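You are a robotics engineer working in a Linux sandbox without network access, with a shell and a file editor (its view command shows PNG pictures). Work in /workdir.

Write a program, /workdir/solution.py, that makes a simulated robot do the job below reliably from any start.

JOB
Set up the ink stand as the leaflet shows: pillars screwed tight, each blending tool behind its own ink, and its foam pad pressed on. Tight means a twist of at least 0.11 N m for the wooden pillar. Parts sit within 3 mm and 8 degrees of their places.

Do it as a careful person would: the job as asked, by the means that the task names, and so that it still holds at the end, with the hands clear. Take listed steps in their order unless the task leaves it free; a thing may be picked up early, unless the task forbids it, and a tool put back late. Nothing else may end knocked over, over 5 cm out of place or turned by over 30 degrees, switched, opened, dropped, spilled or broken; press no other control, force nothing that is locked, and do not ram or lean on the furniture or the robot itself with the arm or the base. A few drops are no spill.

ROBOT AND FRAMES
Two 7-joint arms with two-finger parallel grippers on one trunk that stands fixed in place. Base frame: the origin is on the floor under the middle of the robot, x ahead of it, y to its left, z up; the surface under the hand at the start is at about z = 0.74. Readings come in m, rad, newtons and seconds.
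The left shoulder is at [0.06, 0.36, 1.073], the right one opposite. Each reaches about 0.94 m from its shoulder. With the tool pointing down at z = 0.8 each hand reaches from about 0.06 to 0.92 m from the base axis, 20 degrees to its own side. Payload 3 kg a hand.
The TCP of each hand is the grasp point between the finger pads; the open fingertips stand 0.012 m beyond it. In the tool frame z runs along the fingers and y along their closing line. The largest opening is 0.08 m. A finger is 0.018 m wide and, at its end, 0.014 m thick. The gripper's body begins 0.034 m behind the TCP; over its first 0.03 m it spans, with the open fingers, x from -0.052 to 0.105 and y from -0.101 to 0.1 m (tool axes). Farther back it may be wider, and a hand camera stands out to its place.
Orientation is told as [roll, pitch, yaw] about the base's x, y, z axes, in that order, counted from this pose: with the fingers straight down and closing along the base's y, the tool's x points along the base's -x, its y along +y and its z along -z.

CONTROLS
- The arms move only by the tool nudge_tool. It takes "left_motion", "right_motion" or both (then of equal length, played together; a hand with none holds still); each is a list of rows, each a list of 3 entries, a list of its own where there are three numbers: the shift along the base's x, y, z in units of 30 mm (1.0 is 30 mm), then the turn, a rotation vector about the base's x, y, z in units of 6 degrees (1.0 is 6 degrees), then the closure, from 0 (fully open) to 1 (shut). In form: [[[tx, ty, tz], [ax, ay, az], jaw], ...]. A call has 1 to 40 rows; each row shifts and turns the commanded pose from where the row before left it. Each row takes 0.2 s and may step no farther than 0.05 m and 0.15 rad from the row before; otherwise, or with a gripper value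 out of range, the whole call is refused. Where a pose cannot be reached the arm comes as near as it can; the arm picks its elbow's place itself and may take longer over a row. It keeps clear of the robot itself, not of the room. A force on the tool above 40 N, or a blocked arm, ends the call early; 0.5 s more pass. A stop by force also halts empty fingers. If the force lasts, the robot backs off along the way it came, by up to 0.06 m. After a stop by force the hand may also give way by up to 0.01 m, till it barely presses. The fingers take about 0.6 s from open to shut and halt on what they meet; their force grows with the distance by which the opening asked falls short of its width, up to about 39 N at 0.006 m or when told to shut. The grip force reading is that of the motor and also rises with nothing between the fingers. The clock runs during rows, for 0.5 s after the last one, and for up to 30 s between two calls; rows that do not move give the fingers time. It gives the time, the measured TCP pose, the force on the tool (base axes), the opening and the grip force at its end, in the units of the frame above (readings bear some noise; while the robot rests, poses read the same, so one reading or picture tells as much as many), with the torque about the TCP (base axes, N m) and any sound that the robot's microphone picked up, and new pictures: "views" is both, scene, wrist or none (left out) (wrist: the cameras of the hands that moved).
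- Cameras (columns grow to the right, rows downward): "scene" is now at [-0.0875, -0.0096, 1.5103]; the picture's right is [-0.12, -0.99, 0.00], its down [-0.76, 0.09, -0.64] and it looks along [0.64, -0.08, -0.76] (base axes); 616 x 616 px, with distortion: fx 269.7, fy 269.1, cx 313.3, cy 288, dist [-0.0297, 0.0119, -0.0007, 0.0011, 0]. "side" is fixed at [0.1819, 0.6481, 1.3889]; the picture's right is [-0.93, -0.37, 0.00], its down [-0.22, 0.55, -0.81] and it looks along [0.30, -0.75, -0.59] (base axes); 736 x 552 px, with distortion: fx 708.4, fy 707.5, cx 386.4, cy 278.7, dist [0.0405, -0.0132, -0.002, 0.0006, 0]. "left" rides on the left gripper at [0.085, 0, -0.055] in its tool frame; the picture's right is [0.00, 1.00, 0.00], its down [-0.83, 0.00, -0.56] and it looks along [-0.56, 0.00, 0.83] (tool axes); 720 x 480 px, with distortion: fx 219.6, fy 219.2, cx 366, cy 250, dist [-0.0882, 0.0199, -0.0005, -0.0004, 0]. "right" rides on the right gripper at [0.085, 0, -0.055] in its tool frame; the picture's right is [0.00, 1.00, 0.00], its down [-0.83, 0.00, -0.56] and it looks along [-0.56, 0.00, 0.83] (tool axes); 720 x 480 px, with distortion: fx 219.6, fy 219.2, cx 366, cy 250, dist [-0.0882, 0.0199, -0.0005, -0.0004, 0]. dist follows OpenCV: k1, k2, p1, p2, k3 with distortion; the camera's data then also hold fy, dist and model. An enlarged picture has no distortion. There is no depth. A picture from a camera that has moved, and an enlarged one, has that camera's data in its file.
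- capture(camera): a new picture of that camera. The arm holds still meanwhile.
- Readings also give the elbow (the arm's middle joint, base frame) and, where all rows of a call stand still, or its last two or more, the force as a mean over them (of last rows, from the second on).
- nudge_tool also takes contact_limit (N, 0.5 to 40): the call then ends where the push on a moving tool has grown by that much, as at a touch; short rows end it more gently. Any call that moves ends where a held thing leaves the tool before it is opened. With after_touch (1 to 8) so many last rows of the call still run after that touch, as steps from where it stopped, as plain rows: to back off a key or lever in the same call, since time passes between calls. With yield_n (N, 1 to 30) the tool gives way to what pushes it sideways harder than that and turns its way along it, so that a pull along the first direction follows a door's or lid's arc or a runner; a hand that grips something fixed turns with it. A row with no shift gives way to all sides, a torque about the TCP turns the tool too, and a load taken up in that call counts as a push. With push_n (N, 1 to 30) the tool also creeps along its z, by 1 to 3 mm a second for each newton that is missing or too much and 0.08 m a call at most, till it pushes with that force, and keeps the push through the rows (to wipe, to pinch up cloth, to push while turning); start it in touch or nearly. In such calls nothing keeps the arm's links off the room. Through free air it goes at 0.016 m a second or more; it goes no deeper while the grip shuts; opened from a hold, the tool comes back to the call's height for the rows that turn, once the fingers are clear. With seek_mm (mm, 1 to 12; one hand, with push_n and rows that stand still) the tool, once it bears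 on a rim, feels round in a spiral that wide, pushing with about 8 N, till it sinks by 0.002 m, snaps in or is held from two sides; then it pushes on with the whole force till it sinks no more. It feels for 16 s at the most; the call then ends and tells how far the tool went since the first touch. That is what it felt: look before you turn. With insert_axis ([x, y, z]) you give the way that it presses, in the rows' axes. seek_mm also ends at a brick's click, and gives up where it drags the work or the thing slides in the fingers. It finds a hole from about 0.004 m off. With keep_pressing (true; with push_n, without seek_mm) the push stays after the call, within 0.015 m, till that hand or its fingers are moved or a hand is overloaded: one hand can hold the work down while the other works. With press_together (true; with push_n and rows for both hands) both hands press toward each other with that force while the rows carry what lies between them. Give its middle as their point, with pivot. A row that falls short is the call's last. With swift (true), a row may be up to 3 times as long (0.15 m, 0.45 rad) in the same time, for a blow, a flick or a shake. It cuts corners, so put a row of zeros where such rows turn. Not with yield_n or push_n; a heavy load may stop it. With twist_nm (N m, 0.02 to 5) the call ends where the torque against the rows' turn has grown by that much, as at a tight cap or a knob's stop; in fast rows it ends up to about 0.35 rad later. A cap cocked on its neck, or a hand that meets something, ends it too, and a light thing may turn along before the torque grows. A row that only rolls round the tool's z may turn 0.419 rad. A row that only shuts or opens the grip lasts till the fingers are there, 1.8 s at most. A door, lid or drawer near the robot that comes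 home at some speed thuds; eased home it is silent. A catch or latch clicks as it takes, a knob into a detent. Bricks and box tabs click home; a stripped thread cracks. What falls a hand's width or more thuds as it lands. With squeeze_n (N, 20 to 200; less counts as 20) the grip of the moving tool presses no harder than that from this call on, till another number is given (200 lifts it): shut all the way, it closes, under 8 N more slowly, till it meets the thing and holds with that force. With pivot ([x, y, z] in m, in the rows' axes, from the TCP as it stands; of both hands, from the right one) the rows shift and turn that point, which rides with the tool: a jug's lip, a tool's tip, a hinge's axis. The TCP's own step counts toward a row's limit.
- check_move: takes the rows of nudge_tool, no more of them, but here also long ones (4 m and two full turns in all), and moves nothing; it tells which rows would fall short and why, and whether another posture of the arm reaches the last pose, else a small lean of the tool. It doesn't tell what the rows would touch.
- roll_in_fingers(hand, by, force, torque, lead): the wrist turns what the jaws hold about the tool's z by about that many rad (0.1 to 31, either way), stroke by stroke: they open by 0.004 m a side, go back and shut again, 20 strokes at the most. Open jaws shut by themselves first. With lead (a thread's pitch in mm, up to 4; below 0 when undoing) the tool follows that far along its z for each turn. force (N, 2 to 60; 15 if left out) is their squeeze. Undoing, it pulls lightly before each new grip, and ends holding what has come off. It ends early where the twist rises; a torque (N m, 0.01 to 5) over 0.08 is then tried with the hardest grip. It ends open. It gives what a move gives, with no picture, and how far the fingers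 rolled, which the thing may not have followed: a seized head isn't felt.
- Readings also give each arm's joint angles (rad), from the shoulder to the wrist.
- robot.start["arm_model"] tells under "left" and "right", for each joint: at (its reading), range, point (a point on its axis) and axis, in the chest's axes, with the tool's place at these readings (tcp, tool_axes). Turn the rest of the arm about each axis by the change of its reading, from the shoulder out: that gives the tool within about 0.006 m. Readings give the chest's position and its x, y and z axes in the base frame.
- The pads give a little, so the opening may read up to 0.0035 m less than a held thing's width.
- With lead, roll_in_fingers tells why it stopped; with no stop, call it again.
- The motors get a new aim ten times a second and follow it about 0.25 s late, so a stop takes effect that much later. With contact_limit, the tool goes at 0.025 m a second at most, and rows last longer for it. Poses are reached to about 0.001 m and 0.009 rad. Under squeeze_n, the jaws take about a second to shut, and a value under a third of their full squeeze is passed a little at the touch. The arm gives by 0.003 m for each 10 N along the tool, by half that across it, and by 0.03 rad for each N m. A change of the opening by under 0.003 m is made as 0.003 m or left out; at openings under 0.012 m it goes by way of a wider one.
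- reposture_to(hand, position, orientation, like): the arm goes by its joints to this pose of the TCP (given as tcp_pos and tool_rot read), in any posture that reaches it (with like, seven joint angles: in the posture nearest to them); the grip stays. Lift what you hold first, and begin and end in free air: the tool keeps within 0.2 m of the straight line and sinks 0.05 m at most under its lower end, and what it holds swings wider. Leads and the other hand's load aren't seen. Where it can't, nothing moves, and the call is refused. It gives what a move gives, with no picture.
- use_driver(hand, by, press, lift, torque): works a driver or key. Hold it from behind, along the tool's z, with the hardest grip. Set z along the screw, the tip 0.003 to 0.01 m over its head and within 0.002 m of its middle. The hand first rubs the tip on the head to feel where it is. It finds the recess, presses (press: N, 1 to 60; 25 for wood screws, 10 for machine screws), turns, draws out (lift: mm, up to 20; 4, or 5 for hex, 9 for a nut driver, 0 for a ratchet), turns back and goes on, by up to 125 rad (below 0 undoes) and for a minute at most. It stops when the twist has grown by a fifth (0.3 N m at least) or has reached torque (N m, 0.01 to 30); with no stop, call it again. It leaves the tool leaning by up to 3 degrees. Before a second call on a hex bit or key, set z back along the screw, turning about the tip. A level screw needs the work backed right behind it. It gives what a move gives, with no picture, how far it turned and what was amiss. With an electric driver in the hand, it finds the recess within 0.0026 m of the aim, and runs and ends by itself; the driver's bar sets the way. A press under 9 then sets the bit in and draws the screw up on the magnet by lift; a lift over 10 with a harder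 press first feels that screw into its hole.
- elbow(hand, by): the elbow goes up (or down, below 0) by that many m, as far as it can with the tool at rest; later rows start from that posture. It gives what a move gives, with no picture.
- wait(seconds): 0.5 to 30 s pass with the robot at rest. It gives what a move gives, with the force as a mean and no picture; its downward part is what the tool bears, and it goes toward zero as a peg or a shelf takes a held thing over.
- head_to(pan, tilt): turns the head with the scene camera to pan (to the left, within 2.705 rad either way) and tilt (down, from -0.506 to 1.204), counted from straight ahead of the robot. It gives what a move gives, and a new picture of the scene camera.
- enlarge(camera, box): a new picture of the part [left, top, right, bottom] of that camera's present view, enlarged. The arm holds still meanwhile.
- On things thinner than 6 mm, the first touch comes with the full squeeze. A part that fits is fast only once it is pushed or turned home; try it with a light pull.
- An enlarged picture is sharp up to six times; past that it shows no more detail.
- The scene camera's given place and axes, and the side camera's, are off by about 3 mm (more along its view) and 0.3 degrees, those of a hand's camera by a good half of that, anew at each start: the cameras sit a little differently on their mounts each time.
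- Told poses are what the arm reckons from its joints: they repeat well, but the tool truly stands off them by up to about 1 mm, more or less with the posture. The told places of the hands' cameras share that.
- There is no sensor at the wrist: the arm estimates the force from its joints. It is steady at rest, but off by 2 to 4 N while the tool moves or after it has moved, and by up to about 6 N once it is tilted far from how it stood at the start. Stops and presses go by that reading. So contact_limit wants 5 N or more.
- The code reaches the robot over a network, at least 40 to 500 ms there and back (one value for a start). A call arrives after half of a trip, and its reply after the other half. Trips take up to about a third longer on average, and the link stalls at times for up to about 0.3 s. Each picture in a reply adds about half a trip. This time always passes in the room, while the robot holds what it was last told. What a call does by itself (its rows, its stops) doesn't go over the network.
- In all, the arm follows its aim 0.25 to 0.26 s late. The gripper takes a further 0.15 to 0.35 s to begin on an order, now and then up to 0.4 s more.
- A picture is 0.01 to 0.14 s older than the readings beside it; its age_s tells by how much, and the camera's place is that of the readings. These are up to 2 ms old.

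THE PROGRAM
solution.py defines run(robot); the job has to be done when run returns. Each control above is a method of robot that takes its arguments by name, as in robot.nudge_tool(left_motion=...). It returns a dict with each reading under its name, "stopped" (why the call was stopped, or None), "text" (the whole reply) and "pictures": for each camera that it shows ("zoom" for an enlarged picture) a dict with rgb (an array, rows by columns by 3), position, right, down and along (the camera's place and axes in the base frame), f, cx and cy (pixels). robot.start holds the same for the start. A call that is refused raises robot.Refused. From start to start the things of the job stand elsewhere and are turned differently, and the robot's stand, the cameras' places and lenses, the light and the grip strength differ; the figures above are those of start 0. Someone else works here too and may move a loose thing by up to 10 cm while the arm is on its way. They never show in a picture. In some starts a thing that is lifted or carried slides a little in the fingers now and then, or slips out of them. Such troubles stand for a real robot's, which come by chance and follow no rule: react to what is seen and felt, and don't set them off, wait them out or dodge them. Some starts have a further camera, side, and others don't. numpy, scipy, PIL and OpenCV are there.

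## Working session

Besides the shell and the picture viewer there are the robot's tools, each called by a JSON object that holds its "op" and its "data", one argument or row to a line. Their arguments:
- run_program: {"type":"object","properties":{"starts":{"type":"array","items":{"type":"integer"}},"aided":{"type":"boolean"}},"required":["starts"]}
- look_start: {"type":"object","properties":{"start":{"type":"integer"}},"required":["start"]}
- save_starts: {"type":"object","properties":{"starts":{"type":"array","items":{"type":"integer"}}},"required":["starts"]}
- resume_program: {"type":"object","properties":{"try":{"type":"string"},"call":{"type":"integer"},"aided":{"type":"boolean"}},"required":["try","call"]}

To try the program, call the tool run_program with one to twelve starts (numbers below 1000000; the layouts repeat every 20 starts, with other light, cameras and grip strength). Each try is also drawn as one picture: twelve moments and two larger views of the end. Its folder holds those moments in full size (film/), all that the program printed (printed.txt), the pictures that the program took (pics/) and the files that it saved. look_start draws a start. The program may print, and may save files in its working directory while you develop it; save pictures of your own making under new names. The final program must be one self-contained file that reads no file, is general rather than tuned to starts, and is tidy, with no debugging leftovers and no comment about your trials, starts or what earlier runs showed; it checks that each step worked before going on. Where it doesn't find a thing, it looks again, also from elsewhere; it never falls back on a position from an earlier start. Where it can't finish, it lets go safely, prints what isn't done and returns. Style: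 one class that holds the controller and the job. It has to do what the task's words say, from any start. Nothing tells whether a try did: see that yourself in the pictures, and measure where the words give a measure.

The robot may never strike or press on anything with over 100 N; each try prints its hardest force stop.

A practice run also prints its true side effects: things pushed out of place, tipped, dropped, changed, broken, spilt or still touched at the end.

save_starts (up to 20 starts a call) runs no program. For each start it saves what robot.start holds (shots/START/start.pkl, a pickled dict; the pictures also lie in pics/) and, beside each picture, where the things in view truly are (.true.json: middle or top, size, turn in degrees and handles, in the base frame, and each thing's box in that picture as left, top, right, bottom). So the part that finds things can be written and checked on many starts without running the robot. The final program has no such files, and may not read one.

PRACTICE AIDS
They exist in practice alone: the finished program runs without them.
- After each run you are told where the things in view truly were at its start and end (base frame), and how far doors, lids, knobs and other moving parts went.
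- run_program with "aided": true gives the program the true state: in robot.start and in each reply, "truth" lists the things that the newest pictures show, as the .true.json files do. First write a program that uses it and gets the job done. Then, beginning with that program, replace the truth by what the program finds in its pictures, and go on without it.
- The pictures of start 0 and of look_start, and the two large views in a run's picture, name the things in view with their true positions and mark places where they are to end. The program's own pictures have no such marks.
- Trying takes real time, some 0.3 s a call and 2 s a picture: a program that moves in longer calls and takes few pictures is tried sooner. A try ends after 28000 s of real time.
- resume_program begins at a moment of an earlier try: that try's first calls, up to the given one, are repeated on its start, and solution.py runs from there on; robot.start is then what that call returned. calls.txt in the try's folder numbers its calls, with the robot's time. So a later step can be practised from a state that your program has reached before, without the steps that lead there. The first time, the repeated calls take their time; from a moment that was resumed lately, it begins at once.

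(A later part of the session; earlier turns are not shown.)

```bash
cd /workdir; sed -n 420,700p src/p5_job.py; cat src/p4b_hand.py
```

```text
        return None

    # ---- handling

    def pick(self, thing, plan):
        """Looks at a thing from just above it, takes it and lifts it. Gives the plan as it then stands."""
        for _ in range(4):
            hand, hover = plan.hand, raised(plan.pick, 0.035)
            self.jaws[hand] = 1 - plan.opening / 0.08
            self.travel(hand, hover)
            self.inspect(hand, thing)
            plan = self.plan(thing)
            if plan is None:
                break
            if self.working == plan.hand and np.abs(difference(raised(plan.pick, 0.035), hover)
                                                    * [30, 30, 30, 1, 1, 1]).max() < 0.6:
                self.jaws[hand] = 1 - plan.opening / 0.08
                self.travel(hand, raised(plan.pick, 0.035))
                self.grasp(hand, thing, plan.pick)
                return plan
        raise Setback(f"there is no way to grip the {thing.kind}")

    def grasp(self, hand, thing, pose):
        if not self.feel_to(hand, pose, 12, 0.003):
            raise Setback(f"something is in the way of the fingers at the {thing.kind}")
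        if apart(self.tool(hand), pose) > 0.0007:
            self.move(hand, pose)
        self.set_opening(hand, 0, squeeze_n=20 if thing.kind in ("cube", "pad") else 200)
        thing.origin = levelled(thing.pose)
        thing.in_hand = inverse(self.tool(hand)) @ thing.origin
        thing.in_hand[1, 3] = 0
        self.held = thing
        self.check_grip(hand)
        stopped = self.move(hand, shift(z=clearance(thing.kind, thing.pose) + 0.013) @ pose, 0.012)
        if stopped:
            raise Setback(stopped)

    def aim(self, hand, goals, final, entry):
        """Brings the held thing over a goal; gives the tool's pose for letting go of it there."""
        thing = self.held
        self.check_grip(hand)
        _, place = self.placing(hand, thing, inverse(thing.in_hand), goals, final, self.tool(hand))
        if place is None:
            raise Setback(f"the {thing.kind} cannot be set down as it is held")
        self.travel(hand, shift(z=entry) @ place)
        return place

    def surroundings(self, kind, seat, hand):
        around = box(-0.07, 0.04, -0.04, 0.04, -0.03, 0) if kind == "pillar" else box(-0.03, 0.03, -0.03, 0.03, -0.02, 0)
        return apply(self.seat_pose(kind, seat, hand), corners_of([around]))

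    def seat_in(self, view, hand, thing, seat):
        """A thing's place, as the view shows the part that is to take it."""
        host = HOST[thing.kind]
        goal, expected = self.seat_pose(thing.kind, seat, hand), self.seat_pose(host, seat, hand)
        view.screens += [solid for other in self.things if other.kind != host or apart(other.pose, expected) > 0.02
                         for solid in placed(SOLIDS[other.kind], other.pose)]
        pose, quality = fit(host, expected, [view], [0.001, 0.001, 0.0002, 0.0005, 0.0005, 0.002], 0.003)
        return pose @ inverse(expected) @ goal if quality > 0.35 else goal

    def measure_seat(self, hand, seat):
        """Measures the held thing and its place in one view."""
        view = self.inspect_held(hand, self.surroundings(self.held.kind, seat, hand))
        return self.seat_in(view, hand, self.held, seat)

    def insert(self, hand, seat):
        """Lowers the held thing into its place, feeling for the way in where it sticks; gives that place."""
        kind, entry = self.held.kind, ENTRY[self.held.kind]
        short = {"pillar": 0.0075, "tool": 0.006}.get(kind, 0.002)
        self.aim(hand, [self.seat_pose(kind, seat, hand)], True, entry + SLIDE)
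        for _ in range(3):
            goal = self.measure_seat(hand, seat)
            place = self.aim(hand, [goal], True, entry)
            drop = (place @ self.held.in_hand)[2, 3] - goal[2, 3]
            self.settle(hand, shift(z=max(0, LINE_UP[kind] - drop)) @ place, 0.1 if kind == "rail" else 0.04)
            if drop < LINE_UP[kind]:
                self.move(hand, place, contact_limit=10)
            self.check_grip(hand)
            if self.tool(hand)[2, 3] > place[2, 3] + short and kind in ("pillar", "rail", "cube"):
                self.play(hand, still_rows(2, self.jaws[hand]), push_n=12, seek_mm=3, insert_axis=[0, 0, -1])
            if self.tool(hand)[2, 3] < place[2, 3] + short:
                return goal
            self.move(hand, shift(z=entry) @ place)
        raise Setback(f"the {kind} does not go into its place")

    def release(self, hand):
        thing, self.held = self.held, None
        thing.pose = self.tool(hand) @ thing.in_hand
        self.set_opening(hand, WIDTH[thing.kind] + 0.006)

    def withdraw(self, hand):
        self.move(hand, raised(self.tool(hand), 0.04), 0.014)

    def set_down(self, hand, goals):
        entry = clearance(self.held.kind, goals[0])
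        self.aim(hand, goals, False, entry + SLIDE)
        with contextlib.suppress(Setback):
            self.inspect_held(hand)
        if not self.feel_to(hand, self.aim(hand, goals, False, entry + SLIDE), 8, 0.015):
            raise Setback(f"something is in the way of the {self.held.kind}")
        self.release(hand)
        self.withdraw(hand)

    def screw_tight(self, hand, goal):
        """Turns the pillar that stands on a stud until it is tight."""
        tool = self.tool(hand)
        self.move(hand, frame(spin(z=heading(-tool[:3, 0])) @ DOWN, (*goal[:2, 3], tool[2, 3])))
        for _ in range(4):
            stopped = self.call("roll_in_fingers", hand=hand, by=25, torque=TIGHT_TORQUE, lead=1.0)
            self.jaws[hand] = 1 - self.opening(hand) / 0.08
            if stopped and "torque asked" in stopped:
                return
        raise Setback("the pillar does not get tight")

    def press(self, hand, thing, force, slide=np.zeros(3)):
        """Presses on the top of a thing with the shut fingertips, and slides it along if asked to."""
        top = np.r_[thing.pose[:2, 3], apply(thing.pose, skin(SOLIDS[thing.kind]))[:, 2].max() + 0.001]
        gaps = gauge(self.solids(thing))
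        poses = (self.best_pose(hand, tools, 0, gaps, self.tool(hand))[1] for tools in touches(top))
        pose = next((pose for pose in poses if pose is not None), None)
        if pose is None:
            raise Setback(f"the fingertips cannot get at the {thing.kind}")
        self.set_opening(hand, 0, squeeze_n=200)
        self.travel(hand, shift(z=0.003) @ pose)
        idle = self.readings[hand + "_contact_force"][2]
        self.move(hand, shift(z=-0.004) @ pose, contact_limit=6)
        rows = rows_along(pose, [[shift(*slide) @ pose]], 1.0, 0.003) + still_rows(8, 1.0)
        self.play(hand, rows, push_n=force)
        felt = self.readings[hand + "_contact_force"][2] - idle
        self.withdraw(hand)
        self.set_opening(hand, WIDTH[thing.kind] + 0.012)
        if felt < force - DRAG_PRESS:
            raise Setback(f"the {thing.kind} did not take the press")

    def in_place(self, hand, thing, goal, slack):
        self.inspect(hand, thing, goal)
        error = min((difference(thing.pose, pose) for pose in variants(thing.kind, goal)), key=np.linalg.norm)
        turn = np.linalg.norm(error[3:]) if thing.kind in PERIOD else tilt_of(thing.pose)
        return max(np.hypot(error[0], error[1]), abs(error[2]) - 0.0004) < slack and turn < 0.1

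    def fasten(self, hand, thing, seat, goal):
        """Screws or presses home a thing that has been put into its place, and checks how it sits."""
        if thing.kind == "pillar":
            self.screw_tight(hand, goal)
        self.withdraw(hand)
        centring = 0.0016 + 0.0005 * self.misses["pad", seat] if thing.kind == "pad" else np.inf
        good = self.in_place(hand, thing, goal, min(centring, SLACK))
        if thing.kind == "pad" and good:
            self.press(hand, thing, PAD_PRESS)
            good = self.in_place(hand, thing, goal, SLACK + 0.0006)
        for _ in range(3):
            if thing.kind == "cube" and not good and apart(thing.pose, goal) < 0.012:
                way = (goal[:3, 3] - thing.pose[:3, 3]) * [1, 1, 0] + 0.02 * thing.pose[:3, 2] * [1, 1, 0]
                self.press(hand, thing, DRAG_PRESS, way)
                good = self.in_place(hand, thing, goal, SLACK)
        thing.seat, thing.checked = seat if good else None, True
        self.misses[thing.kind, seat] += not good

    def resume(self, thing, seat):
        """Goes on with a thing that is found at its place."""
        hand, kind = self.working, thing.kind
        self.jaws[hand] = 1 - (WIDTH[kind] + 0.012) / 0.08
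        self.hold_camera(hand, apply(inverse(self.plates[hand]), thing.pose[:3, 3]) + [-0.11, 0, 0.165], 0, 0)
        self.inspect(hand, thing)
        goal = self.seat_in(self.look(hand, self.surroundings(kind, seat, hand)), hand, thing, seat)
        if kind == "pillar":
            _, place = self.placing(hand, thing, grips(kind)[0][1], [shift(*thing.pose[:3, 3])], True, self.tool(hand))
            if place is None or np.linalg.norm(thing.pose[:2, 3] - goal[:2, 3]) > 0.004:
                return
            self.travel(hand, raised(place, 0.03))
            self.move(hand, place, contact_limit=12)
        self.fasten(hand, thing, seat, goal)

    def advance(self, kind):
        """Moves one part of that kind into its place, or nearer to it."""
        def urgency(thing):
            on_plate = distance_to(placed(SOLIDS["plate"], self.fixtures["plate"]), thing.pose[None, :3, 3])[0] < 0.04
            seat = self.seat_for(thing) or 0
            return self.misses[kind, seat] // 3, not on_plate, tilt_of(thing.pose) > 0.8, kind == "cube" and seat % 2

        for thing in sorted(self.loose(kind), key=urgency):
            seat = self.seat_for(thing)
            if seat is not None and not thing.checked and apart(thing.pose, self.seat_pose(kind, seat, "right")) < 0.01:
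                self.resume(thing, seat)
                if thing.seat is not None:
                    return
            plan = self.plan(thing)
            if plan:
                break
        else:
            raise Setback(f"no {kind} can be found and gripped")
        plan = self.pick(thing, plan)
        if plan.final:
            seat = self.seat_for(thing)
            goal = self.insert(plan.hand, seat)
            self.release(plan.hand)
            thing.pose = min(variants(kind, goal), key=lambda pose: np.linalg.norm(pose - thing.pose))
            self.fasten(plan.hand, thing, seat, goal)
        else:
            self.set_down(plan.hand, plan.goals)

    def review(self):
        """Looks over the finished stand; a cube or pad that has left its place counts as loose again."""
        hand, views = self.working, []
        for y in (0.06, -0.06):
            self.hold_camera(hand, (-0.09, y, 0.21), 0, 0)
            views.append(self.look(hand, apply(self.plates[hand], corners_of([box(-0.06, 0.06, -0.12, 0.12, 0, 0.1)]))))
        for thing in self.seated("cube") + self.seated("pad"):
            seen = sighting(thing.kind, thing.pose, [behind(view, self.solids(thing)) for view in views])
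            if seen.merit < 0.45 or apart(seen.pose, thing.pose) > 0.005:
                seat, thing.seat = thing.seat, None
                self.resume(thing, seat)
        if self.unfinished():
            raise Setback("a part has left its place")

    def let_go(self):
        """Puts whatever is held back, or else on a free spot, and draws the hand clear."""
        hand, thing = self.working, self.held
        if thing:
            self.set_opening(hand, 0)
            spots = itertools.chain([[thing.origin]], self.stopovers(thing, thing.pose[:3, 3]))
            for goals in itertools.takewhile(lambda _: self.held and self.gripped(hand), spots):
                with contextlib.suppress(Setback, self.robot.Refused):
                    self.set_down(hand, goals)
        if self.held and self.opening(hand) > 0.004:
            self.move(hand, shift(z=TABLE_Z + 0.014 - self.tool(hand)[2, 3]) @ self.tool(hand), contact_limit=8)
            self.set_opening(hand, max(self.opening(hand), WIDTH[thing.kind]) + 0.008)
        self.held = None
        if hand:
            self.move(hand, shift(z=max(0.0, TABLE_Z + 0.17 - self.tool(hand)[2, 3])) @ self.tool(hand))

    def unfinished(self):
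        return [kind for kind in COUNT if len(self.seated(kind)) < COUNT[kind]]

    def work(self):
        """Looks around and builds on, until the stand is complete or a step does not work."""
        if not self.fixtures:
            self.find_kit()
        self.survey()
        while self.unfinished():
            self.moves += 1
            if self.moves > MOST_MOVES:
                return
            if self.twist(self.working) > 2.3:
                self.park(self.working)
            before = sum(thing.seat is not None for thing in self.things)
            self.advance(self.unfinished()[0])
            if sum(thing.seat is not None for thing in self.things) > before:
                self.setbacks = 0
        self.review()

    def run(self):
        while self.setbacks < MOST_SETBACKS:
            try:
                self.work()
                break
            except (Setback, self.robot.Refused) as setback:
                print("Setback:", setback)
                self.setbacks += 1
                self.let_go()
        with contextlib.suppress(Setback):
            self.use(None)
        for kind in self.unfinished():
            print(f"Not done: {COUNT[kind] - len(self.seated(kind))} of {COUNT[kind]} {kind}s are not in place.")


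def run(robot):
    InkStand(robot).run()


# ---------------------------------------------------------------- the hand

DOWN = np.diag([-1.0, 1.0, -1.0])
CAMERA_MOUNT = frame(spin(y=-0.5966) @ spin(z=np.pi / 2), (0.085, 0, -0.055))
CAMERA_SOLIDS = [box(0.07, 0.106, -0.016, 0.016, -0.1, -0.047), box(0.02, 0.07, -0.016, 0.016, -0.11, -0.07)]
SHOULDER = {hand: np.array([0.06, 0.36 * SIDE[hand], 1.073]) for hand in HANDS}
WRIST = (0, 0, -0.21)
EASY_POSTURE = [0, -0.3, 0, 2.4, 0, 1.0, 0]
WIDTH = {"pillar": 0.024, "rail": 0.04, "cube": 0.032, "tool": 0.03, "pad": 0.03}
PERIOD = {"rail": np.pi, "cube": np.pi / 2}

# Ways to hold each kind: cost, leans of the hand about its closing line in degrees, the pinched
# point (x, z) of the thing, and how far that point lies beyond the TCP.
GRIPS = {
    "pillar": [(0, [0], (0, 0.021), 0.0035), (0, [68, 76], (0, 0.018), 0.0045),
               (1, [60, 84, -48, -55], (0, 0.018), 0.0055), (2, [70, 90, 110, -70, -90, -110], (0, 0), 0.0045),
               (3, [70, 90, 110, -70, -90, -110], (0, -0.02), 0.0045), (3, [90, -90, -110], (0, 0.022), 0.0045)],
    "rail": [(0, [0], (0, 0), 0.005), (0.5, [0], (0, 0), 0.0098)],
    "cube": [(0, [-11, -17], (-0.003, 0.004), 0.007), (0, [-11, -17], (-0.003, 0.007), 0.009),
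             (0.5, [-24], (-0.003, 0.005), 0.008), (1, [0, 12, 24], (0, 0.004), 0.007),
             (1, [45, 62, 75, 90, -50, -90, 115, -135, 155, -155, 180], (0, 0), 0.008)],
    "tool": [(0, [0], (0, 0.002), 0.007), (1, [12, -12], (0, 0.002), 0.008),
             (1, [58, 66, 82, 100, -42, -50, -82, -100], (0, 0), 0.004), (2, [180, 150, -140], (0, -0.03), 0.004)],
    "pad": [(0, [0], (0, 0.001), 0.008), (1, [10, -10], (0, 0.001), 0.0085),
            (1.5, [20], (-0.003, 0.001), 0.0098), (1.5, [-20], (0.003, 0.001), 0.0098),
            (2, [32], (-0.004, 0.001), 0.0115), (2, [-32], (0.004, 0.001), 0.0115),
            (1, [62, 75, 90, -50, -90, 115], (0, 0), 0.006), (1, [180, 156, -156], (0, -0.001), 0.0115)],
}


def grips(kind):
    """Each way to hold a thing: its cost and the tool's pose in the thing's frame."""
    across = frame(spin(z=np.pi / 2 if kind == "rail" else 0))
    return [(cost + 0.1 * rank, across @ frame(spin(y=np.radians(lean)), (x, 0, z)) @ frame(DOWN, back * UP))
            for cost, leans, (x, z), back in GRIPS[kind] for rank, lean in enumerate(leans)]


def touches(point):
    """Tool poses, the more upright ones first, in which the shut fingertips rest on a point."""
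    for lean in np.radians([0, -11, 11, -22, 22, -35, 35]):
        yield [frame(spin(z=yaw) @ spin(y=lean) @ DOWN, point) @ shift(0.009 * np.sign(lean), 0, -0.012)
               for yaw in np.arange(24) * np.pi / 12]


def variants(kind, pose):
    """The poses in which a thing looks the same."""
    if kind not in PERIOD:
        azimuth = heading(pose[:3, 2]) if tilt_of(pose) > 0.1 else 0.0
        pose = frame(spin(*swing(UP, pose[:3, 2])) @ spin(z=azimuth), pose[:3, 3])
    return [pose @ frame(spin(z=angle)) for angle in np.arange(0, 6.28, PERIOD.get(kind, np.pi / 12))]


def hand_solids(opening):
    solids = [box(-0.021, 0.021, -0.101, 0.101, -0.1, -0.033), box(-0.032, 0.032, -0.06, 0.06, -0.1, -0.065),
              box(-0.052, -0.028, -0.016, 0.016, -0.1, -0.039), cylinder(0.055, -0.27, -0.1)]
    for way in (-1, 1):
        for half, thickness, z0, z1 in ((0.009, 0.0145, -0.006, 0.012), (0.0105, 0.021, -0.015, -0.006),
                                        (0.0105, 0.0265, -0.033, -0.015)):
            solids.append(box(-half, half, way * opening / 2, way * (opening / 2 + thickness), z0, z1))
    return solids


@functools.lru_cache(maxsize=None)
def hand_skin(millimetres):
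    return skin(hand_solids(millimetres / 1000) + CAMERA_SOLIDS)


def gauge(solids):
    """A function that gives the gaps between some points and those solids that are nearer than within."""
    poses = inverse(np.reshape([into for _, into, _ in solids], (-1, 4, 4)))
    extents = (np.abs(poses[:, :3, :3]) * np.reshape([half for _, _, half in solids], (-1, 1, 3))).sum(2)

    def gaps(points, within):
        low, high, found = poses[:, :3, 3] - extents - within, poses[:, :3, 3] + extents + within, [within]
        for k in np.flatnonzero(((high > points.min(0)) & (low < points.max(0))).all(1)):
            near = points[points[:, 2] < high[k, 2]]
            near = near[((near > low[k]) & (near < high[k])).all(1)]
            if len(near):
                found.append(min(within, distance_to(solids[k:k + 1], near).min()))
        return np.array(found)

    return gaps


def raised(tool, height):
    """The tool drawn upward, square to its closing line."""
    return shift(*(height * unit(UP - tool[2, 1] * tool[:3, 1]))) @ tool


def arm_coordinates(hand, tool):
    """Radius, azimuth and height from the shoulder, the wrist's turn from its middle, and the lean."""
    offset, lean = tool[:3, 3] - SHOULDER[hand], swing(UP, -tool[:3, 2])
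    turn = wrap(heading(spin(*-lean) @ -tool[:3, 0]) - heading(offset) + SIDE[hand] * np.pi / 4)
    return np.array([np.hypot(offset[0], offset[1]), heading(offset), offset[2], turn, lean[0], lean[1]])


def tool_at(hand, coordinates):
    radius, azimuth, height, turn, *lean = coordinates
    rotation = spin(*lean) @ spin(z=turn + azimuth - SIDE[hand] * np.pi / 4) @ DOWN
    return frame(rotation, SHOULDER[hand] + [radius * np.cos(azimuth), radius * np.sin(azimuth), height])


def strain(hand, tool):
    """How awkward a pose is for the arm; infinite where it is out of the question."""
    wrist = apply(tool, WRIST) - SHOULDER[hand]
    reach, outward = np.linalg.norm(wrist), unit(wrist[:2]) @ tool[:2, 2]
    if tool[2, 2] > -0.05 or not -0.6 < outward < 0.5 or not 0.235 < reach < 0.82:
        return np.inf
    turn = abs(arm_coordinates(hand, tool)[3])
    if turn > 2.8:
        return np.inf
    stretch = max(reach - 0.72, 0) / 0.05 + max(0.29 - reach, 0) / 0.015
    return (turn / 2.4) ** 4 + stretch ** 2 + 2 * max(abs(outward) - 0.2, 0) + 4 * abs(tool[2, 1])


def route(hand, start, goal, points, gaps):
    """Legs that lead up, across and down, as low as leaves the points on the hand enough room."""
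    if np.linalg.norm(difference(goal, start) * [1, 1, 0, 0.1, 0.1, 0.1]) < 0.012:
        return [[goal]]
    best, room = None, -np.inf
    for rise in (0.0, 0.015, 0.035, 0.06, 0.1, 0.15, 0.22):
        level = max(start[2, 3], goal[2, 3]) + rise
        first, last = (arm_coordinates(hand, shift(z=level - pose[2, 3]) @ pose) for pose in (start, goal))
        change = np.abs(last - first)
        count = int(np.ceil(max(apart(start, goal) / 0.04, np.linalg.norm(change[[1, 3, 4, 5]]) / 0.14)))
        across = [tool_at(hand, between) for between in np.linspace(first, last, 2 * count + 1)]
        least = min(gaps(apply(pose, points), 0.016).min() for pose in across)
        if least > room + 0.001:
            best, room = [across[:1], across[2::2], [goal]], least
        if room > 0.014:
            break
    return best if room > 0.002 else None


def rows_along(start, legs, jaw, stride=0.045):
    """The rows of nudge_tool that follow the legs, with a pause after each."""
    rows = []
    for leg in legs:
        before = len(rows)
        for pose in leg:
            step = difference(pose, start)
            count = int(np.ceil(max(np.linalg.norm(step[:3]) / stride, np.linalg.norm(step[3:]) / 0.145) - 1e-6))
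            for _ in range(count):
                rows.append([(step[:3] / count / 0.03).tolist(), (step[3:] / count / np.radians(6)).tolist(), jaw])
            start = pose
        if len(rows) > before:
            rows += still_rows(1, jaw)
    return rows or still_rows(1, jaw)


def still_rows(count, jaw):
    return [[[0.0, 0.0, 0.0], [0.0, 0.0, 0.0], jaw]] * count
```

```bash
cd /workdir; cat dev/brief.sh dev/tr.sh; dev/brief.sh 016_start15 40; dev/brief.sh 016_start19 40
```

```text
#!/bin/bash
# brief.sh RUNPREFIX [max lines] : the notable lines of each trace
for d in /workdir/runs/$1*; do echo "== $(basename $d)"; grep -E "Setback|NOT IN|RESUME|reviewed|SOUND|Error|stopped|check:|None|Note" $d/trace.txt | grep -v "changed by as much\|torque asked\|^     \|inspect \(pillar\|rail\)" | sed 's/; the commanded.*//; s/ cpu[0-9]*//' | cut -c1-150 | head -${2:-12}; done
#!/bin/bash
# tr.sh RUN from to [width] : trace lines of these calls
awk -v a=$2 -v b=$3 '{ if (match($0,/^ *\[[0-9]+/)) { s=substr($0,RSTART,RLENGTH); gsub(/[ \[]/,"",s); n=s+0 } if (n>=a && n<=b) print }' /workdir/runs/$1/trace.txt | grep -v "settled\|changed by as much" | sed 's/; the commanded.*//; s/ cpu[0-9]*//; s/, / /g' | cut -c1-${4:-170}
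== 016_start15
  [71] nudge_tool stopped: stopped in row 2 (right hand): it sank and bears again, or is held from two sides [0.4538, 0.1499, 0.8289] [1.038, 0.623, -
  [88] nudge_tool stopped: stopped in row 32 (right hand): the arm was blocked (forearm on something outside) [0.5072, -0.2491, 0.8257] [1.901, 1.37, 
Setback: stopped in row 32 (right hand): the arm was blocked (forearm on something outside)
  [124] nudge_tool stopped: stopped in row 2 (right hand): the arm was blocked (hand on something outside) [0.5038, -0.2384, 0.8175] [1.585, 1.257, -0
  [125] nudge_tool stopped: stopped in row 1 (right hand): the arm was blocked (hand on something outside) [0.5044, -0.2375, 0.8182] [1.583, 1.257, -0
Setback: something is in the way of the pillar
  [127] nudge_tool stopped: stopped in row 20 (right hand): the held thing left the tool [0.5305, -0.3156, 0.8176] [1.141, 0.574, -0.773, 2.379, 2.171
[142 383s] plan pillar 1 None
Setback: no pillar can be found and gripped
[156 433s] plan pillar 1 None
Setback: no pillar can be found and gripped
[170 483s] plan pillar 1 None
Setback: no pillar can be found and gripped
[184 533s] plan pillar 1 None
Setback: no pillar can be found and gripped
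[198 584s] plan pillar 1 None
Setback: no pillar can be found and gripped
== 016_start19
  [71] nudge_tool stopped: stopped in row 31 (right hand): the arm was blocked (forearm on something outside) [0.5263, -0.2922, 0.8401] [1.852, 1.34, 
Setback: stopped in row 31 (right hand): the arm was blocked (forearm on something outside)
Setback: the right arm falls short
[233 570s] plan cube None None
  [236] nudge_tool stopped: stopped in row 22 (right hand): the force on the tool passed its limit at 47 N (the readings are from after the stop) (han
Setback: stopped in row 22 (right hand): the force on the tool passed its limit at 47 N (the readings are from after the stop) (hand on the other arm)
[250 618s] plan cube None None
  [251] check: right hand would fall short: row 1, 2, 3, 4, 5 (row 1: the arm would meet the robot's body; short by 0.056 m and 0.14 rad; another post
  [252] check: right hand would fall short: row 1, 2, 3, 4, 5, 6 (row 1: the arm would meet the robot's body; short by 0.055 m and 0.436 rad; another 
  [253] check: right hand would fall short: row 1, 2, 3, 4 (row 1: the arm would meet the robot's body; short by 0.055 m and 0.175 rad; another postur
  [254] check: right hand would fall short: row 1, 2, 3, 4, 5, 6 (row 1: the arm would meet the robot's body; short by 0.055 m and 0.454 rad; another 
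  [255] check: right hand would fall short: row 1, 2, 3, 5, 6 (row 1: the arm would meet the robot's body; short by 0.055 m and 0.192 rad; another pos
  [256] check: right hand would fall short: row 1, 2, 3, 4, 5, 6 (row 1: the arm would meet the robot's body; short by 0.054 m and 0.436 rad; another 
  [257] check: right hand would fall short: row 1, 2, 3, 4, 5, 6 (row 1: the arm would meet the robot's body; short by 0.055 m and 0.14 rad; another p
  [258] check: right hand would fall short: row 1, 2, 3, 4, 5, 6 (row 1: the arm would meet the robot's body; short by 0.054 m and 0.454 rad; another 
[258 618s] plan cube 3 None
Setback: no cube can be found and gripped
[272 666s] plan cube None None
  [275] nudge_tool stopped: stopped in row 21 (left hand): the force on the tool passed its limit at 49 N (the readings are from after the stop) (hand
Setback: stopped in row 21 (left hand): the force on the tool passed its limit at 49 N (the readings are from after the stop) (hand on the other arm)
[289 715s] plan cube None None
[311 770s] plan cube None None
Setback: no cube can be found and gripped
[325 784s] plan cube None None
Setback: no cube can be found and gripped
[339 828s] plan cube 1 None
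Setback: no cube can be found and gripped
[353 871s] plan cube None None
Setback: no cube can be found and gripped
[367 914s] plan cube None None
Setback: no cube can be found and gripped
[381 958s] plan cube None None
Setback: no cube can be found and gripped
[395 1001s] RESUME cube 1
[397 1035s] inspect cube 0.58 None [391.0, 14.2, 770.2] tilt 174.9 yaw 179.7 | brown err [-3.0, -43.8, -0.8] t0
[400 1036s] inspect cube 0.04 None [385.8, 14.2, 771.0] tilt 176.1 yaw -178.9 | brown err [-8.2, -43.8, 0.0] t0
[400 1036s] NOT IN PLACE cube [-6.6, 1.2, 0.1] 176.1
[407 1048s] inspect cube 0.08 None [387.8, 15.0, 764.3] tilt 179.7 yaw 179.8 | brown err [-6.2, -43.0, -6.7] t0
[407 1048s] NOT IN PLACE cube [-4.7, 2.0, -6.7] 179.7
[414 1062s] inspect cube 0.26 None [387.8, 15.0, 764.3] tilt 179.7 yaw 179.8 | brown err [-6.2, -43.0, -6.7] t0
```

```bash
cd /workdir; dev/tr.sh 016_start15 25 145 230
```

```text
[30 49s] cal left [425.3 20.5 767.9] tilt 0.1 yaw 0.1 [-0.8 0.2 2.0 -0.1 3.1 -2.0]
[36 60s] survey [94.9 278.5 44.0]
     pillar 0.91 None [539.4 -271.2 761.9] tilt 89.0 yaw -50.8 
     pillar 0.88 None [554.3 -341.8 762.3] tilt 89.9 yaw -142.6 
     rail 0.88 None [555.5 21.4 763.0] tilt 3.3 yaw 0.2 | five err [0.5 1.4 -1.0] t0
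     cube 0.88 219 [300.2 -327.8 759.7] tilt 0.6 yaw 11.0 | blue err [0.2 0.2 -0.3] t0
     cube 0.87 -1 [315.5 -101.6 760.6] tilt 0.4 yaw 48.6 | red err [0.5 0.4 0.6] t0
     cube 0.87 47 [410.1 -329.8 759.8] tilt 0.7 yaw 4.8 | yellow err [0.1 0.2 -0.2] t0
     cube 0.85 126 [498.3 -181.8 759.9] tilt 1.7 yaw 66.8 | green err [0.3 0.2 -0.1] t0
     cube 0.84 20 [461.9 -347.4 760.3] tilt 3.2 yaw 34.3 | brown err [-0.1 0.6 0.3] t0
     tool 0.92 27 [489.8 275.7 818.3] tilt 1.6 yaw -0.0 | brown err [-0.8 0.5 -0.7] t0
     tool 0.89 87 [549.9 300.9 818.3] tilt 2.0 yaw -0.0 | green err [-0.8 0.3 -0.7] t0
     tool 0.85 10 [490.3 326.0 817.7] tilt 1.9 yaw -0.0 | red err [0.1 0.1 -1.2] t0
     tool 0.84 225 [551.0 251.1 817.9] tilt 1.4 yaw -0.0 | blue err [0.5 0.7 -1.1] t0
     tool 0.79 40 [550.8 351.2 817.7] tilt 2.2 yaw -0.0 | yellow err [-0.1 0.7 -1.3] t0
     pad 0.91 23 [404.7 290.0 755.6] tilt 0.7 yaw 0.0 | brown err [-0.3 -0.0 0.6] t0
     pad 0.9 125 [404.7 350.2 755.0] tilt 1.4 yaw -0.0 | green err [-0.3 0.2 0.0] t0
     pad 0.85 0 [335.0 260.2 755.1] tilt 1.4 yaw 0.0 | red err [0.0 0.2 0.1] t0
     pad 0.85 46 [424.1 211.3 754.8] tilt 0.4 yaw 0.0 | yellow err [0.1 0.3 -0.2] t0
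     pad 0.84 220 [343.9 313.0 755.1] tilt 0.6 yaw 0.0 | blue err [-0.1 0.0 0.1] t0
[36 60s] ADVANCE pillar
[39 92s] plan pillar 0 right cost 3.9 final False open 0.036 pick [551.3 -286.0 766.9] rpy [0.0 -13.0 128.9] place [441.7 -57.3 820.0] rpy [0.0 76.0 150.0]
[41 100s] inspect pillar 0.84 None [539.8 -272.4 762.4] tilt 90.2 yaw 128.5 
[43 100s] plan pillar 0 right cost 2.9 final False open 0.036 pick [551.9 -287.2 766.8] rpy [0.0 -14.2 129.3] place [441.7 -57.3 820.0] rpy [0.0 76.0 150.0]
[50 111s] held pillar [0.97 0.98] open 0.0226 change [-2.3 0.0 1.2] [-0.0 0.3 -0.0] 
[52 114s] release at [445.7 -60.2 800.8] tilt 0.1 yaw -29.9 [1.3 -0.7 -2.9] [1.461 0.604 -0.412 2.302 -1.367 1.138 -0.319]
[54 117s] ADVANCE pillar
[56 117s] plan pillar 0 right cost 2.5 final True open 0.036 pick [445.7 -60.2 825.3] rpy [0.0 0.0 120.0] place [454.8 148.2 825.4] rpy [-0.1 -0.0 120.0]
[58 121s] inspect pillar 0.99 None [445.0 -58.8 799.4] tilt 0.3 yaw -29.9 
[60 121s] plan pillar 0 right cost 2.3 final True open 0.036 pick [445.0 -58.8 824.9] rpy [0.0 0.0 120.0] place [454.8 148.2 825.4] rpy [-0.1 -0.0 120.0]
[66 130s] held pillar [0.93 0.93] open 0.0238 change [0.6 0.0 -0.6] [-0.0 -0.1 0.0] 
[66 130s] seat shift [0.2 -0.1 0.1 0.1 0.1 -0.3] q 0.97
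  [71] nudge_tool stopped: stopped in row 2 (right hand): it sank and bears again or is held from two sides [0.4538 0.1499 0.8289] [1.038 0.623 -0.131 1.843 0.112 0.682 -1.243] [1.2 -0.4 0.0]
  [71] pushed [0.4538 0.1499 0.8289] [1.2 -0.4 0.0] [1.04 -1.09 6.57]
[71 139s] release at [454.1 149.5 804.1] tilt 0.0 yaw -30.0 [1.2 -0.4 0.0] [1.038 0.623 -0.131 1.843 0.112 0.682 -1.243]
  [74] rolled {'fingers rolled': 19.199 'strokes': 7} [0.4552 0.1475 0.8257] [-0.09 -0.1 -0.07]
  [75] roll_in_fingers stopped: the twist at the wrist rose to the torque asked for
  [75] rolled {'fingers rolled': 5.445 'strokes': 4} [0.4554 0.1475 0.8252] [-0.13 0.11 0.22]
[77 242s] inspect pillar 0.93 None [456.1 147.5 799.9] tilt 0.1 yaw -30.0 
[77 242s] IN PLACE pillar [1.2 -0.6 -1.1] 0.1
[77 242s] ADVANCE pillar
[79 242s] plan pillar 1 right cost 2.9 final False open 0.036 pick [539.5 -353.8 766.7] rpy [0.0 -13.9 38.9] place [502.1 -237.2 802.0] rpy [0.0 76.0 150.0]
[81 247s] inspect pillar 0.9 None [553.1 -341.5 762.3] tilt 89.3 yaw -141.3 
[83 247s] plan pillar 1 right cost 2.8 final False open 0.036 pick [538.3 -353.5 766.9] rpy [-0.0 -13.3 39.1] place [502.1 -237.2 802.0] rpy [0.0 76.0 150.0]
  [88] nudge_tool stopped: stopped in row 32 (right hand): the arm was blocked (forearm on something outside) [0.5072 -0.2491 0.8257] [1.901 1.37 -0.89 2.653 0.815 -0.307 -1.752] [1.3 -1.4 -3.5]
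Setback: stopped in row 32 (right hand): the arm was blocked (forearm on something outside)
[91 268s] held pillar [0.93 0.93] open 0.0226 change [-0.8 0.0 0.5] [-0.1 -0.2 -0.2] 
[93 271s] release at [552.9 -342.0 762.5] tilt 89.0 yaw -125.3 [0.8 -0.2 -0.3] [-0.379 0.478 0.333 2.531 0.031 -0.009 -0.801]
[109 298s] survey [95.2 278.4 44.0]
     pillar 0.94 None [552.7 -342.5 761.3] tilt 90.4 yaw 41.5 
     rail 0.87 None [555.0 21.3 763.9] tilt 3.7 yaw 0.0 | five err [0.0 1.3 -0.1] t0
     cube 0.89 46 [410.2 -330.3 759.3] tilt 0.7 yaw 4.7 | yellow err [0.2 -0.3 -0.7] t0
     cube 0.87 221 [299.5 -328.4 758.8] tilt 1.6 yaw 10.9 | blue err [-0.5 -0.4 -1.2] t0
     cube 0.87 3 [314.8 -101.9 759.6] tilt 0.4 yaw 49.3 | red err [-0.2 0.1 -0.4] t0
     cube 0.84 130 [498.2 -181.8 759.4] tilt 2.0 yaw 69.1 | green err [0.2 0.2 -0.6] t0
     cube 0.82 19 [462.3 -348.5 758.8] tilt 1.9 yaw 34.3 | brown err [0.3 -0.5 -1.2] t0
     tool 0.9 28 [489.9 275.8 818.1] tilt 1.4 yaw -0.0 | brown err [-0.5 0.2 -0.9] t0
     tool 0.9 72 [549.6 300.9 818.2] tilt 1.6 yaw 0.0 | green err [-0.6 0.2 -0.7] t0
     tool 0.89 234 [550.1 251.0 817.9] tilt 2.7 yaw -0.0 | blue err [-0.4 -0.1 -1.1] t0
     tool 0.85 9 [489.7 326.0 818.2] tilt 1.7 yaw -0.0 | red err [-0.5 0.3 -0.7] t0
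     tool 0.72 39 [549.5 351.7 818.1] tilt 1.9 yaw -0.0 | yellow err [-1.1 1.0 -0.9] t0
     pad 0.93 126 [404.6 350.2 755.5] tilt 0.7 yaw 0.0 | green err [-0.4 0.2 0.5] t0
     pad 0.88 24 [404.9 290.5 755.7] tilt 1.0 yaw -0.0 | brown err [-0.1 0.5 0.7] t0
     pad 0.88 0 [334.8 260.0 755.4] tilt 0.4 yaw -0.0 | red err [-0.2 0.0 0.4] t0
     pad 0.87 220 [343.7 313.1 755.4] tilt 0.2 yaw -0.0 | blue err [-0.3 0.1 0.4] t0
     pad 0.82 46 [424.1 211.1 755.1] tilt 0.2 yaw 0.0 | yellow err [0.1 0.1 0.1] t0
[109 298s] ADVANCE pillar
[112 330s] plan pillar 1 right cost 4.2 final False open 0.036 pick [537.4 -355.0 765.8] rpy [-0.0 -22.4 39.3] place [502.9 -236.4 802.6] rpy [0.0 68.0 135.0]
[114 334s] inspect pillar 0.9 None [553.1 -342.0 762.1] tilt 90.0 yaw 79.0 
[116 334s] plan pillar 1 right cost 3.2 final False open 0.036 pick [537.8 -354.5 766.2] rpy [0.0 -22.0 39.2] place [502.9 -236.4 802.6] rpy [0.0 68.0 135.0]
[122 348s] held pillar [0.96 0.96] open 0.0229 change [-0.3 -0.1 0.3] [0.0 -0.0 0.0] 
  [124] nudge_tool stopped: stopped in row 2 (right hand): the arm was blocked (hand on something outside) [0.5038 -0.2384 0.8175] [1.585 1.257 -0.766 2.056 2.386 -0.571 -3.637] [0.5 -0.7 -2.1]
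  [125] nudge_tool stopped: stopped in row 1 (right hand): the arm was blocked (hand on something outside) [0.5044 -0.2375 0.8182] [1.583 1.257 -0.766 2.054 2.382 -0.572 -3.629] [0.6 -0.5 -1.9]
Setback: something is in the way of the pillar
  [127] nudge_tool stopped: stopped in row 20 (right hand): the held thing left the tool [0.5305 -0.3156 0.8176] [1.141 0.574 -0.773 2.379 2.171 0.087 -2.854] [0.8 -1.1 -2.2]
[142 383s] survey [94.0 278.6 44.0]
     pillar 0.75 None [542.6 383.0 772.8] tilt 87.5 yaw 115.4 
     rail 0.89 None [555.3 21.0 763.1] tilt 3.8 yaw 0.1 | five err [0.3 1.0 -0.9] t0
     cube 0.89 220 [300.1 -328.4 759.6] tilt 0.3 yaw 10.9 | blue err [0.1 -0.4 -0.4] t0
     cube 0.87 46 [410.2 -330.2 760.0] tilt 0.9 yaw 4.4 | yellow err [0.2 -0.2 0.0] t0
     cube 0.86 19 [462.6 -348.6 759.5] tilt 2.6 yaw 33.6 | brown err [0.6 -0.6 -0.5] t0
     cube 0.86 2 [314.9 -101.9 759.9] tilt 0.9 yaw 49.0 | red err [-0.1 0.1 -0.1] t0
     cube 0.84 83 [498.8 -182.1 759.5] tilt 1.8 yaw 68.4 | green err [0.8 -0.1 -0.5] t0
     tool 0.87 27 [489.6 275.7 818.4] tilt 1.4 yaw -0.0 | brown err [-1.1 0.7 -0.5] t0
     tool 0.85 75 [549.7 301.3 817.7] tilt 0.3 yaw 0.0 | green err [-0.3 1.4 -1.3] t0
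     tool 0.84 228 [550.6 251.0 818.0] tilt 1.8 yaw 0.0 | blue err [-0.2 0.8 -1.0] t0
     tool 0.82 13 [489.6 326.0 818.4] tilt 2.0 yaw 0.0 | red err [-1.0 0.4 -0.6] t0
     tool 0.75 42 [550.0 350.2 820.2] tilt 0.2 yaw 0.0 | yellow err [0.1 0.3 1.2] t0
     pad 0.9 0 [334.9 260.0 755.0] tilt 0.5 yaw 0.0 | red err [-0.1 -0.0 -0.0] t0
     pad 0.88 23 [404.8 290.1 755.5] tilt 0.6 yaw -0.0 | brown err [-0.2 0.1 0.5] t0
     pad 0.88 220 [343.9 313.2 755.5] tilt 1.4 yaw -0.0 | blue err [-0.1 0.2 0.5] t0
     pad 0.88 127 [404.1 349.9 756.1] tilt 1.5 yaw -0.0 | green err [-0.9 -0.1 1.1] t0
     pad 0.8 45 [424.1 211.2 754.8] tilt 0.7 yaw 0.0 | yellow err [0.1 0.2 -0.2] t0
[142 383s] ADVANCE pillar
[142 383s] plan pillar 1 None
Setback: no pillar can be found and gripped
```

```bash
cd /workdir; cat src/p6_dev.py; ls runs/016_start15 runs/016_start15/film
```

```text
# ---- DEV ONLY
import pickle, time, traceback
np.set_printoptions(precision=4, suppress=True, linewidth=200)
TRACE = open('trace.txt', 'w')
_print = print
def print(*a):
    _print(*a, file=TRACE, flush=True)
    if str(a[0]).startswith(('Not done', 'Traceback')) or 'END' in a[1:2]: _print(*a)
def mm(v): return np.round(np.asarray(v) * 1000, 1).tolist()
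def dg(v): return np.round(np.degrees(v), 1).tolist()
def show(p): return f"{mm(p[:3,3])} tilt {dg(tilt_of(p))} yaw {dg(heading(p[:3,0]))}"
def showt(p): return f"{mm(p[:3,3])} rpy {dg(Rotation.from_matrix(p[:3,:3]@DOWN).as_euler('xyz'))}"
class Spy:
    def __init__(s, robot): s.r = robot; s.start = robot.start; s.Refused = robot.Refused; s.n = 0; s.truth = {}; s.t = 0
    def __getattr__(s, name):
        def f(**k):
            r = getattr(s.r, name)(**k); s.n += 1; s.t = r.get('time', s.t)
            for t in r.get('truth') or []: s.truth[t['name']] = t
            if r.get('stopped'): print(f'  [{s.n}] {name} stopped:', r['stopped'][:170].split('; the comm')[0], *([r.get(h + x) for h in HANDS if h + '_motion' in k for x in ('_tcp_pos', '_joint angles', '_contact_force')] if 'as much as' not in r['stopped'] else []))
            if name == 'check_move' and 'every row' not in r['text']: print(f'  [{s.n}] check:', r['text'][:200].replace('\n', ' '))
            if name == 'roll_in_fingers': print(f'  [{s.n}] rolled', {a: b for a, b in r.items() if 'roll' in a or 'stroke' in a}, r[k['hand'] + '_tcp_pos'], r[k['hand'] + '_wrist_torque'])
            for a in r:
                if ('sound' in a or 'heard' in a) and r[a]: print(f'  [{s.n}] SOUND', r[a])
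            if 'push_n' in k: h = 'left' if 'left_motion' in k else 'right'; print(f'  [{s.n}] pushed', r[h + '_tcp_pos'], r[h + '_contact_force'], r.get(h + '_mean force'))
            return r
        return f
class Dev(InkStand):
    def say(s, *a): print(f'[{s.robot.n} {s.robot.t:.0f}s cpu{time.process_time():.0f}]', *a)
    def err(s, thing):
        c = [(np.linalg.norm(d), d, n, t) for n, t in s.robot.truth.items() if thing.kind in n for d in [apply(thing.pose, [0, 0, -.026 * (thing.kind == 'tool')]) - t['centre']]]
        if not c: return ''
        _, d, n, t = min(c, key=lambda x: x[0]); return f"| {n.split()[0]} err {mm(d)} t{t['tilt']}"
    def look(s, camera, points):
        v = super().look(camera, points); s.lastview = v
        s.log[s.robot.n] = dict(pose=v.pose, f=v.f, middle=v.middle, gains=s.gains[camera], screens=list(v.screens), camera=camera, tool=s.tool(camera) if camera in HANDS else None, fixtures=dict(s.fixtures), things=[dict(vars(t)) for t in s.things], truth=dict(s.robot.truth))
        return v
    def calibrate(s, hand):
        super().calibrate(hand); s.say('cal', hand, show(s.plates[hand]), mm(difference(s.mounts[hand], CAMERA_MOUNT)))
    def survey(s):
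        super().survey(); s.say('survey', 'rack' in s.fixtures and mm((inverse(s.fixtures['plate']) @ s.fixtures['rack'])[:3, 3]))
        for t in s.things:
            if t.seat is None: print('    ', t.kind, round(t.merit, 2), t.hue and round(float(t.hue)), show(t.pose), s.err(t))
    def plan(s, thing):
        p = super().plan(thing)
        s.say('plan', thing.kind, s.seat_for(thing), p and f'{p.hand} cost {p.cost:.1f} final {p.final} open {p.opening:.3f} pick {showt(p.pick)} place {showt(p.place)}'); return p
    def inspect(s, hand, thing, *a):
        try: super().inspect(hand, thing, *a)
        finally: s.say('inspect', thing.kind, round(LAST[0].merit, 2), thing.hue and round(float(thing.hue)), show(thing.pose), s.err(thing))
    def inspect_held(s, hand, *a):
        before = s.held.in_hand; MERITS.clear()
        try: return super().inspect_held(hand, *a)
        finally: d = difference(s.held.in_hand, before); s.say('held', s.held.kind, np.round([MERITS[0], max(MERITS)], 2) if MERITS else None, 'open', s.opening(hand), 'change', mm(d[:3]), dg(d[3:]), s.err(s.held))
    def measure_seat(s, hand, seat):
        g = super().measure_seat(hand, seat); s.say('seat shift', mm(difference(g, s.seat_pose(s.held.kind, seat, hand))), 'q', round(QS[0], 2)); return g
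    def settle(s, hand, goal, *a):
        n = s.robot.n; super().settle(hand, goal, *a); s.say('settled', s.robot.n - n, mm(difference(s.tool(hand), goal)))
    def release(s, hand):
        s.say('release at', show(s.tool(hand) @ s.held.in_hand), s.readings[hand + '_contact_force'], s.readings[hand + '_joint angles']); super().release(hand)
    def in_place(s, hand, thing, goal, slack):
        ok = super().in_place(hand, thing, goal, slack); s.say('IN PLACE' if ok else 'NOT IN PLACE', thing.kind, mm(thing.pose[:3, 3] - goal[:3, 3]), dg(tilt_of(thing.pose))); return ok
    def resume(s, thing, seat): s.say('RESUME', thing.kind, seat); super().resume(thing, seat)
    def review(s):
        s.say('REVIEW'); SEEN.clear()
        try: super().review()
        finally: s.say('reviewed', [(round(r.merit, 2), round(1000 * apart(r.pose, g), 1)) for g, r in SEEN])
    def advance(s, kind):
        s.states[s.robot.n] = pickle.dumps({k: v for k, v in vars(s).items() if k not in ('robot', 'log', 'states', 'lastview', 'readings', 'lenses')} | dict(readings={k: v for k, v in s.readings.items() if k != 'pictures'}, lenses={c: dict(l, rgb=np.empty(l['rgb'].shape[:2] + (0,))) for c, l in s.lenses.items()}))
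        s.say('ADVANCE', kind)
        if kind == STOP_AT: raise KeyError('stop')
        super().advance(kind)
LAST, MERITS, QS, SEEN = [None], [], [0], []
_sighting, _judged, _fit = sighting, judged, fit
def sighting(*a, **k): LAST[0] = _sighting(*a, **k); SEEN.append((a[1], LAST[0])); return LAST[0]
def fit(*a, **k): r = _fit(*a, **k); QS[0] = r[1]; MERITS.append(r[1]); return r
PULL = False
def report(d):
    spy = d.robot; spy.capture(camera='scene'); T = spy.truth
    P = np.array([t for t in spy.r.start['truth'] if 'rail' in t['name']][0]['centre']) + [-.13, 0, .004] if not STATE else d.plates['right'][:3, 3]
    errs = {}
    for n, t in T.items():
        kind = next((k for k in COUNT if k in n), None)
        if kind in (None, 'pillar'): continue
        seat = 0 if kind == 'rail' else d.order.index(n.split()[0])
        e = t['centre'] - (P + (inverse(d.plates['right']) @ d.seat_pose(kind, seat, 'right'))[:3, 3] - UP * .026 * (kind == 'tool'))
        errs.setdefault(kind, []).append(round(float(np.linalg.norm(e)) * 1000, 1) + 100 * (t['tilt'] > 4))
    d.say('END', 'true errors', errs)
    if PULL: gentle_pull(d)
def gentle_pull(d):
    out = []; spy = d.robot; T = spy.truth; hand = 'left'
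    for thing in d.seated('pad'):
        name = d.order[thing.seat]; get = lambda: np.array([[T[name + k]['yaw'], 1000 * T[name + k]['centre'][2]] for k in (' foam pad', ' blending tool')])
        d.jaws[hand] = 1 - .04 / .08
        for k in range(2):
            _, place = d.placing(hand, thing, grips('pad')[0][1], [thing.pose], False, d.tool(hand)); place = shift(z=.0015) @ place
            if not k: d.travel(hand, raised(place, .03), 1); d.inspect(hand, thing)
        a = get(); d.move(hand, place, contact_limit=10); d.settle(hand, place)
        d.set_opening(hand, .026); d.move(hand, stepped(place, np.r_[0, 0, .005, 0, 0, .26])); spy.capture(camera=hand)
        b = (get() - a).round().astype(int); out.append(f'{name} turn {b[:,0]} lift {b[:,1]}')
        d.move(hand, shift(z=.0005) @ place); d.set_opening(hand, .04); d.withdraw(hand)
    d.use(None); d.say('END', '; '.join(out))
def run(robot):
    spy = Spy(robot)
    if STATE: spy.start = dict(robot.start, pictures={})
    d = Dev(spy); d.log, d.states = {}, {}
    if STATE:
        import base64, zlib
        vars(d).update(pickle.loads(zlib.decompress(base64.b64decode(STATE)))); spy.n = STATE_N
    try: d.run()
    except Exception: print(traceback.format_exc()[-900:])
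    d.say('END', d.unfinished())
    try:
        if spy.truth: report(d)
    except Exception: print(traceback.format_exc()[-500:])
    pickle.dump((d.log, d.states), open('log.pkl', 'wb'))
runs/016_start15:
calls.txt
film
film.png
log.pkl
pics
printed.txt
solution.py
trace.txt

runs/016_start15/film:
00_0s.png
01_16s.png
02_34s.png
03_55s.png
04_100s.png
05_121s.png
06_141s.png
07_254s.png
08_330s.png
09_414s.png
10_564s.png
11_617s.png
```

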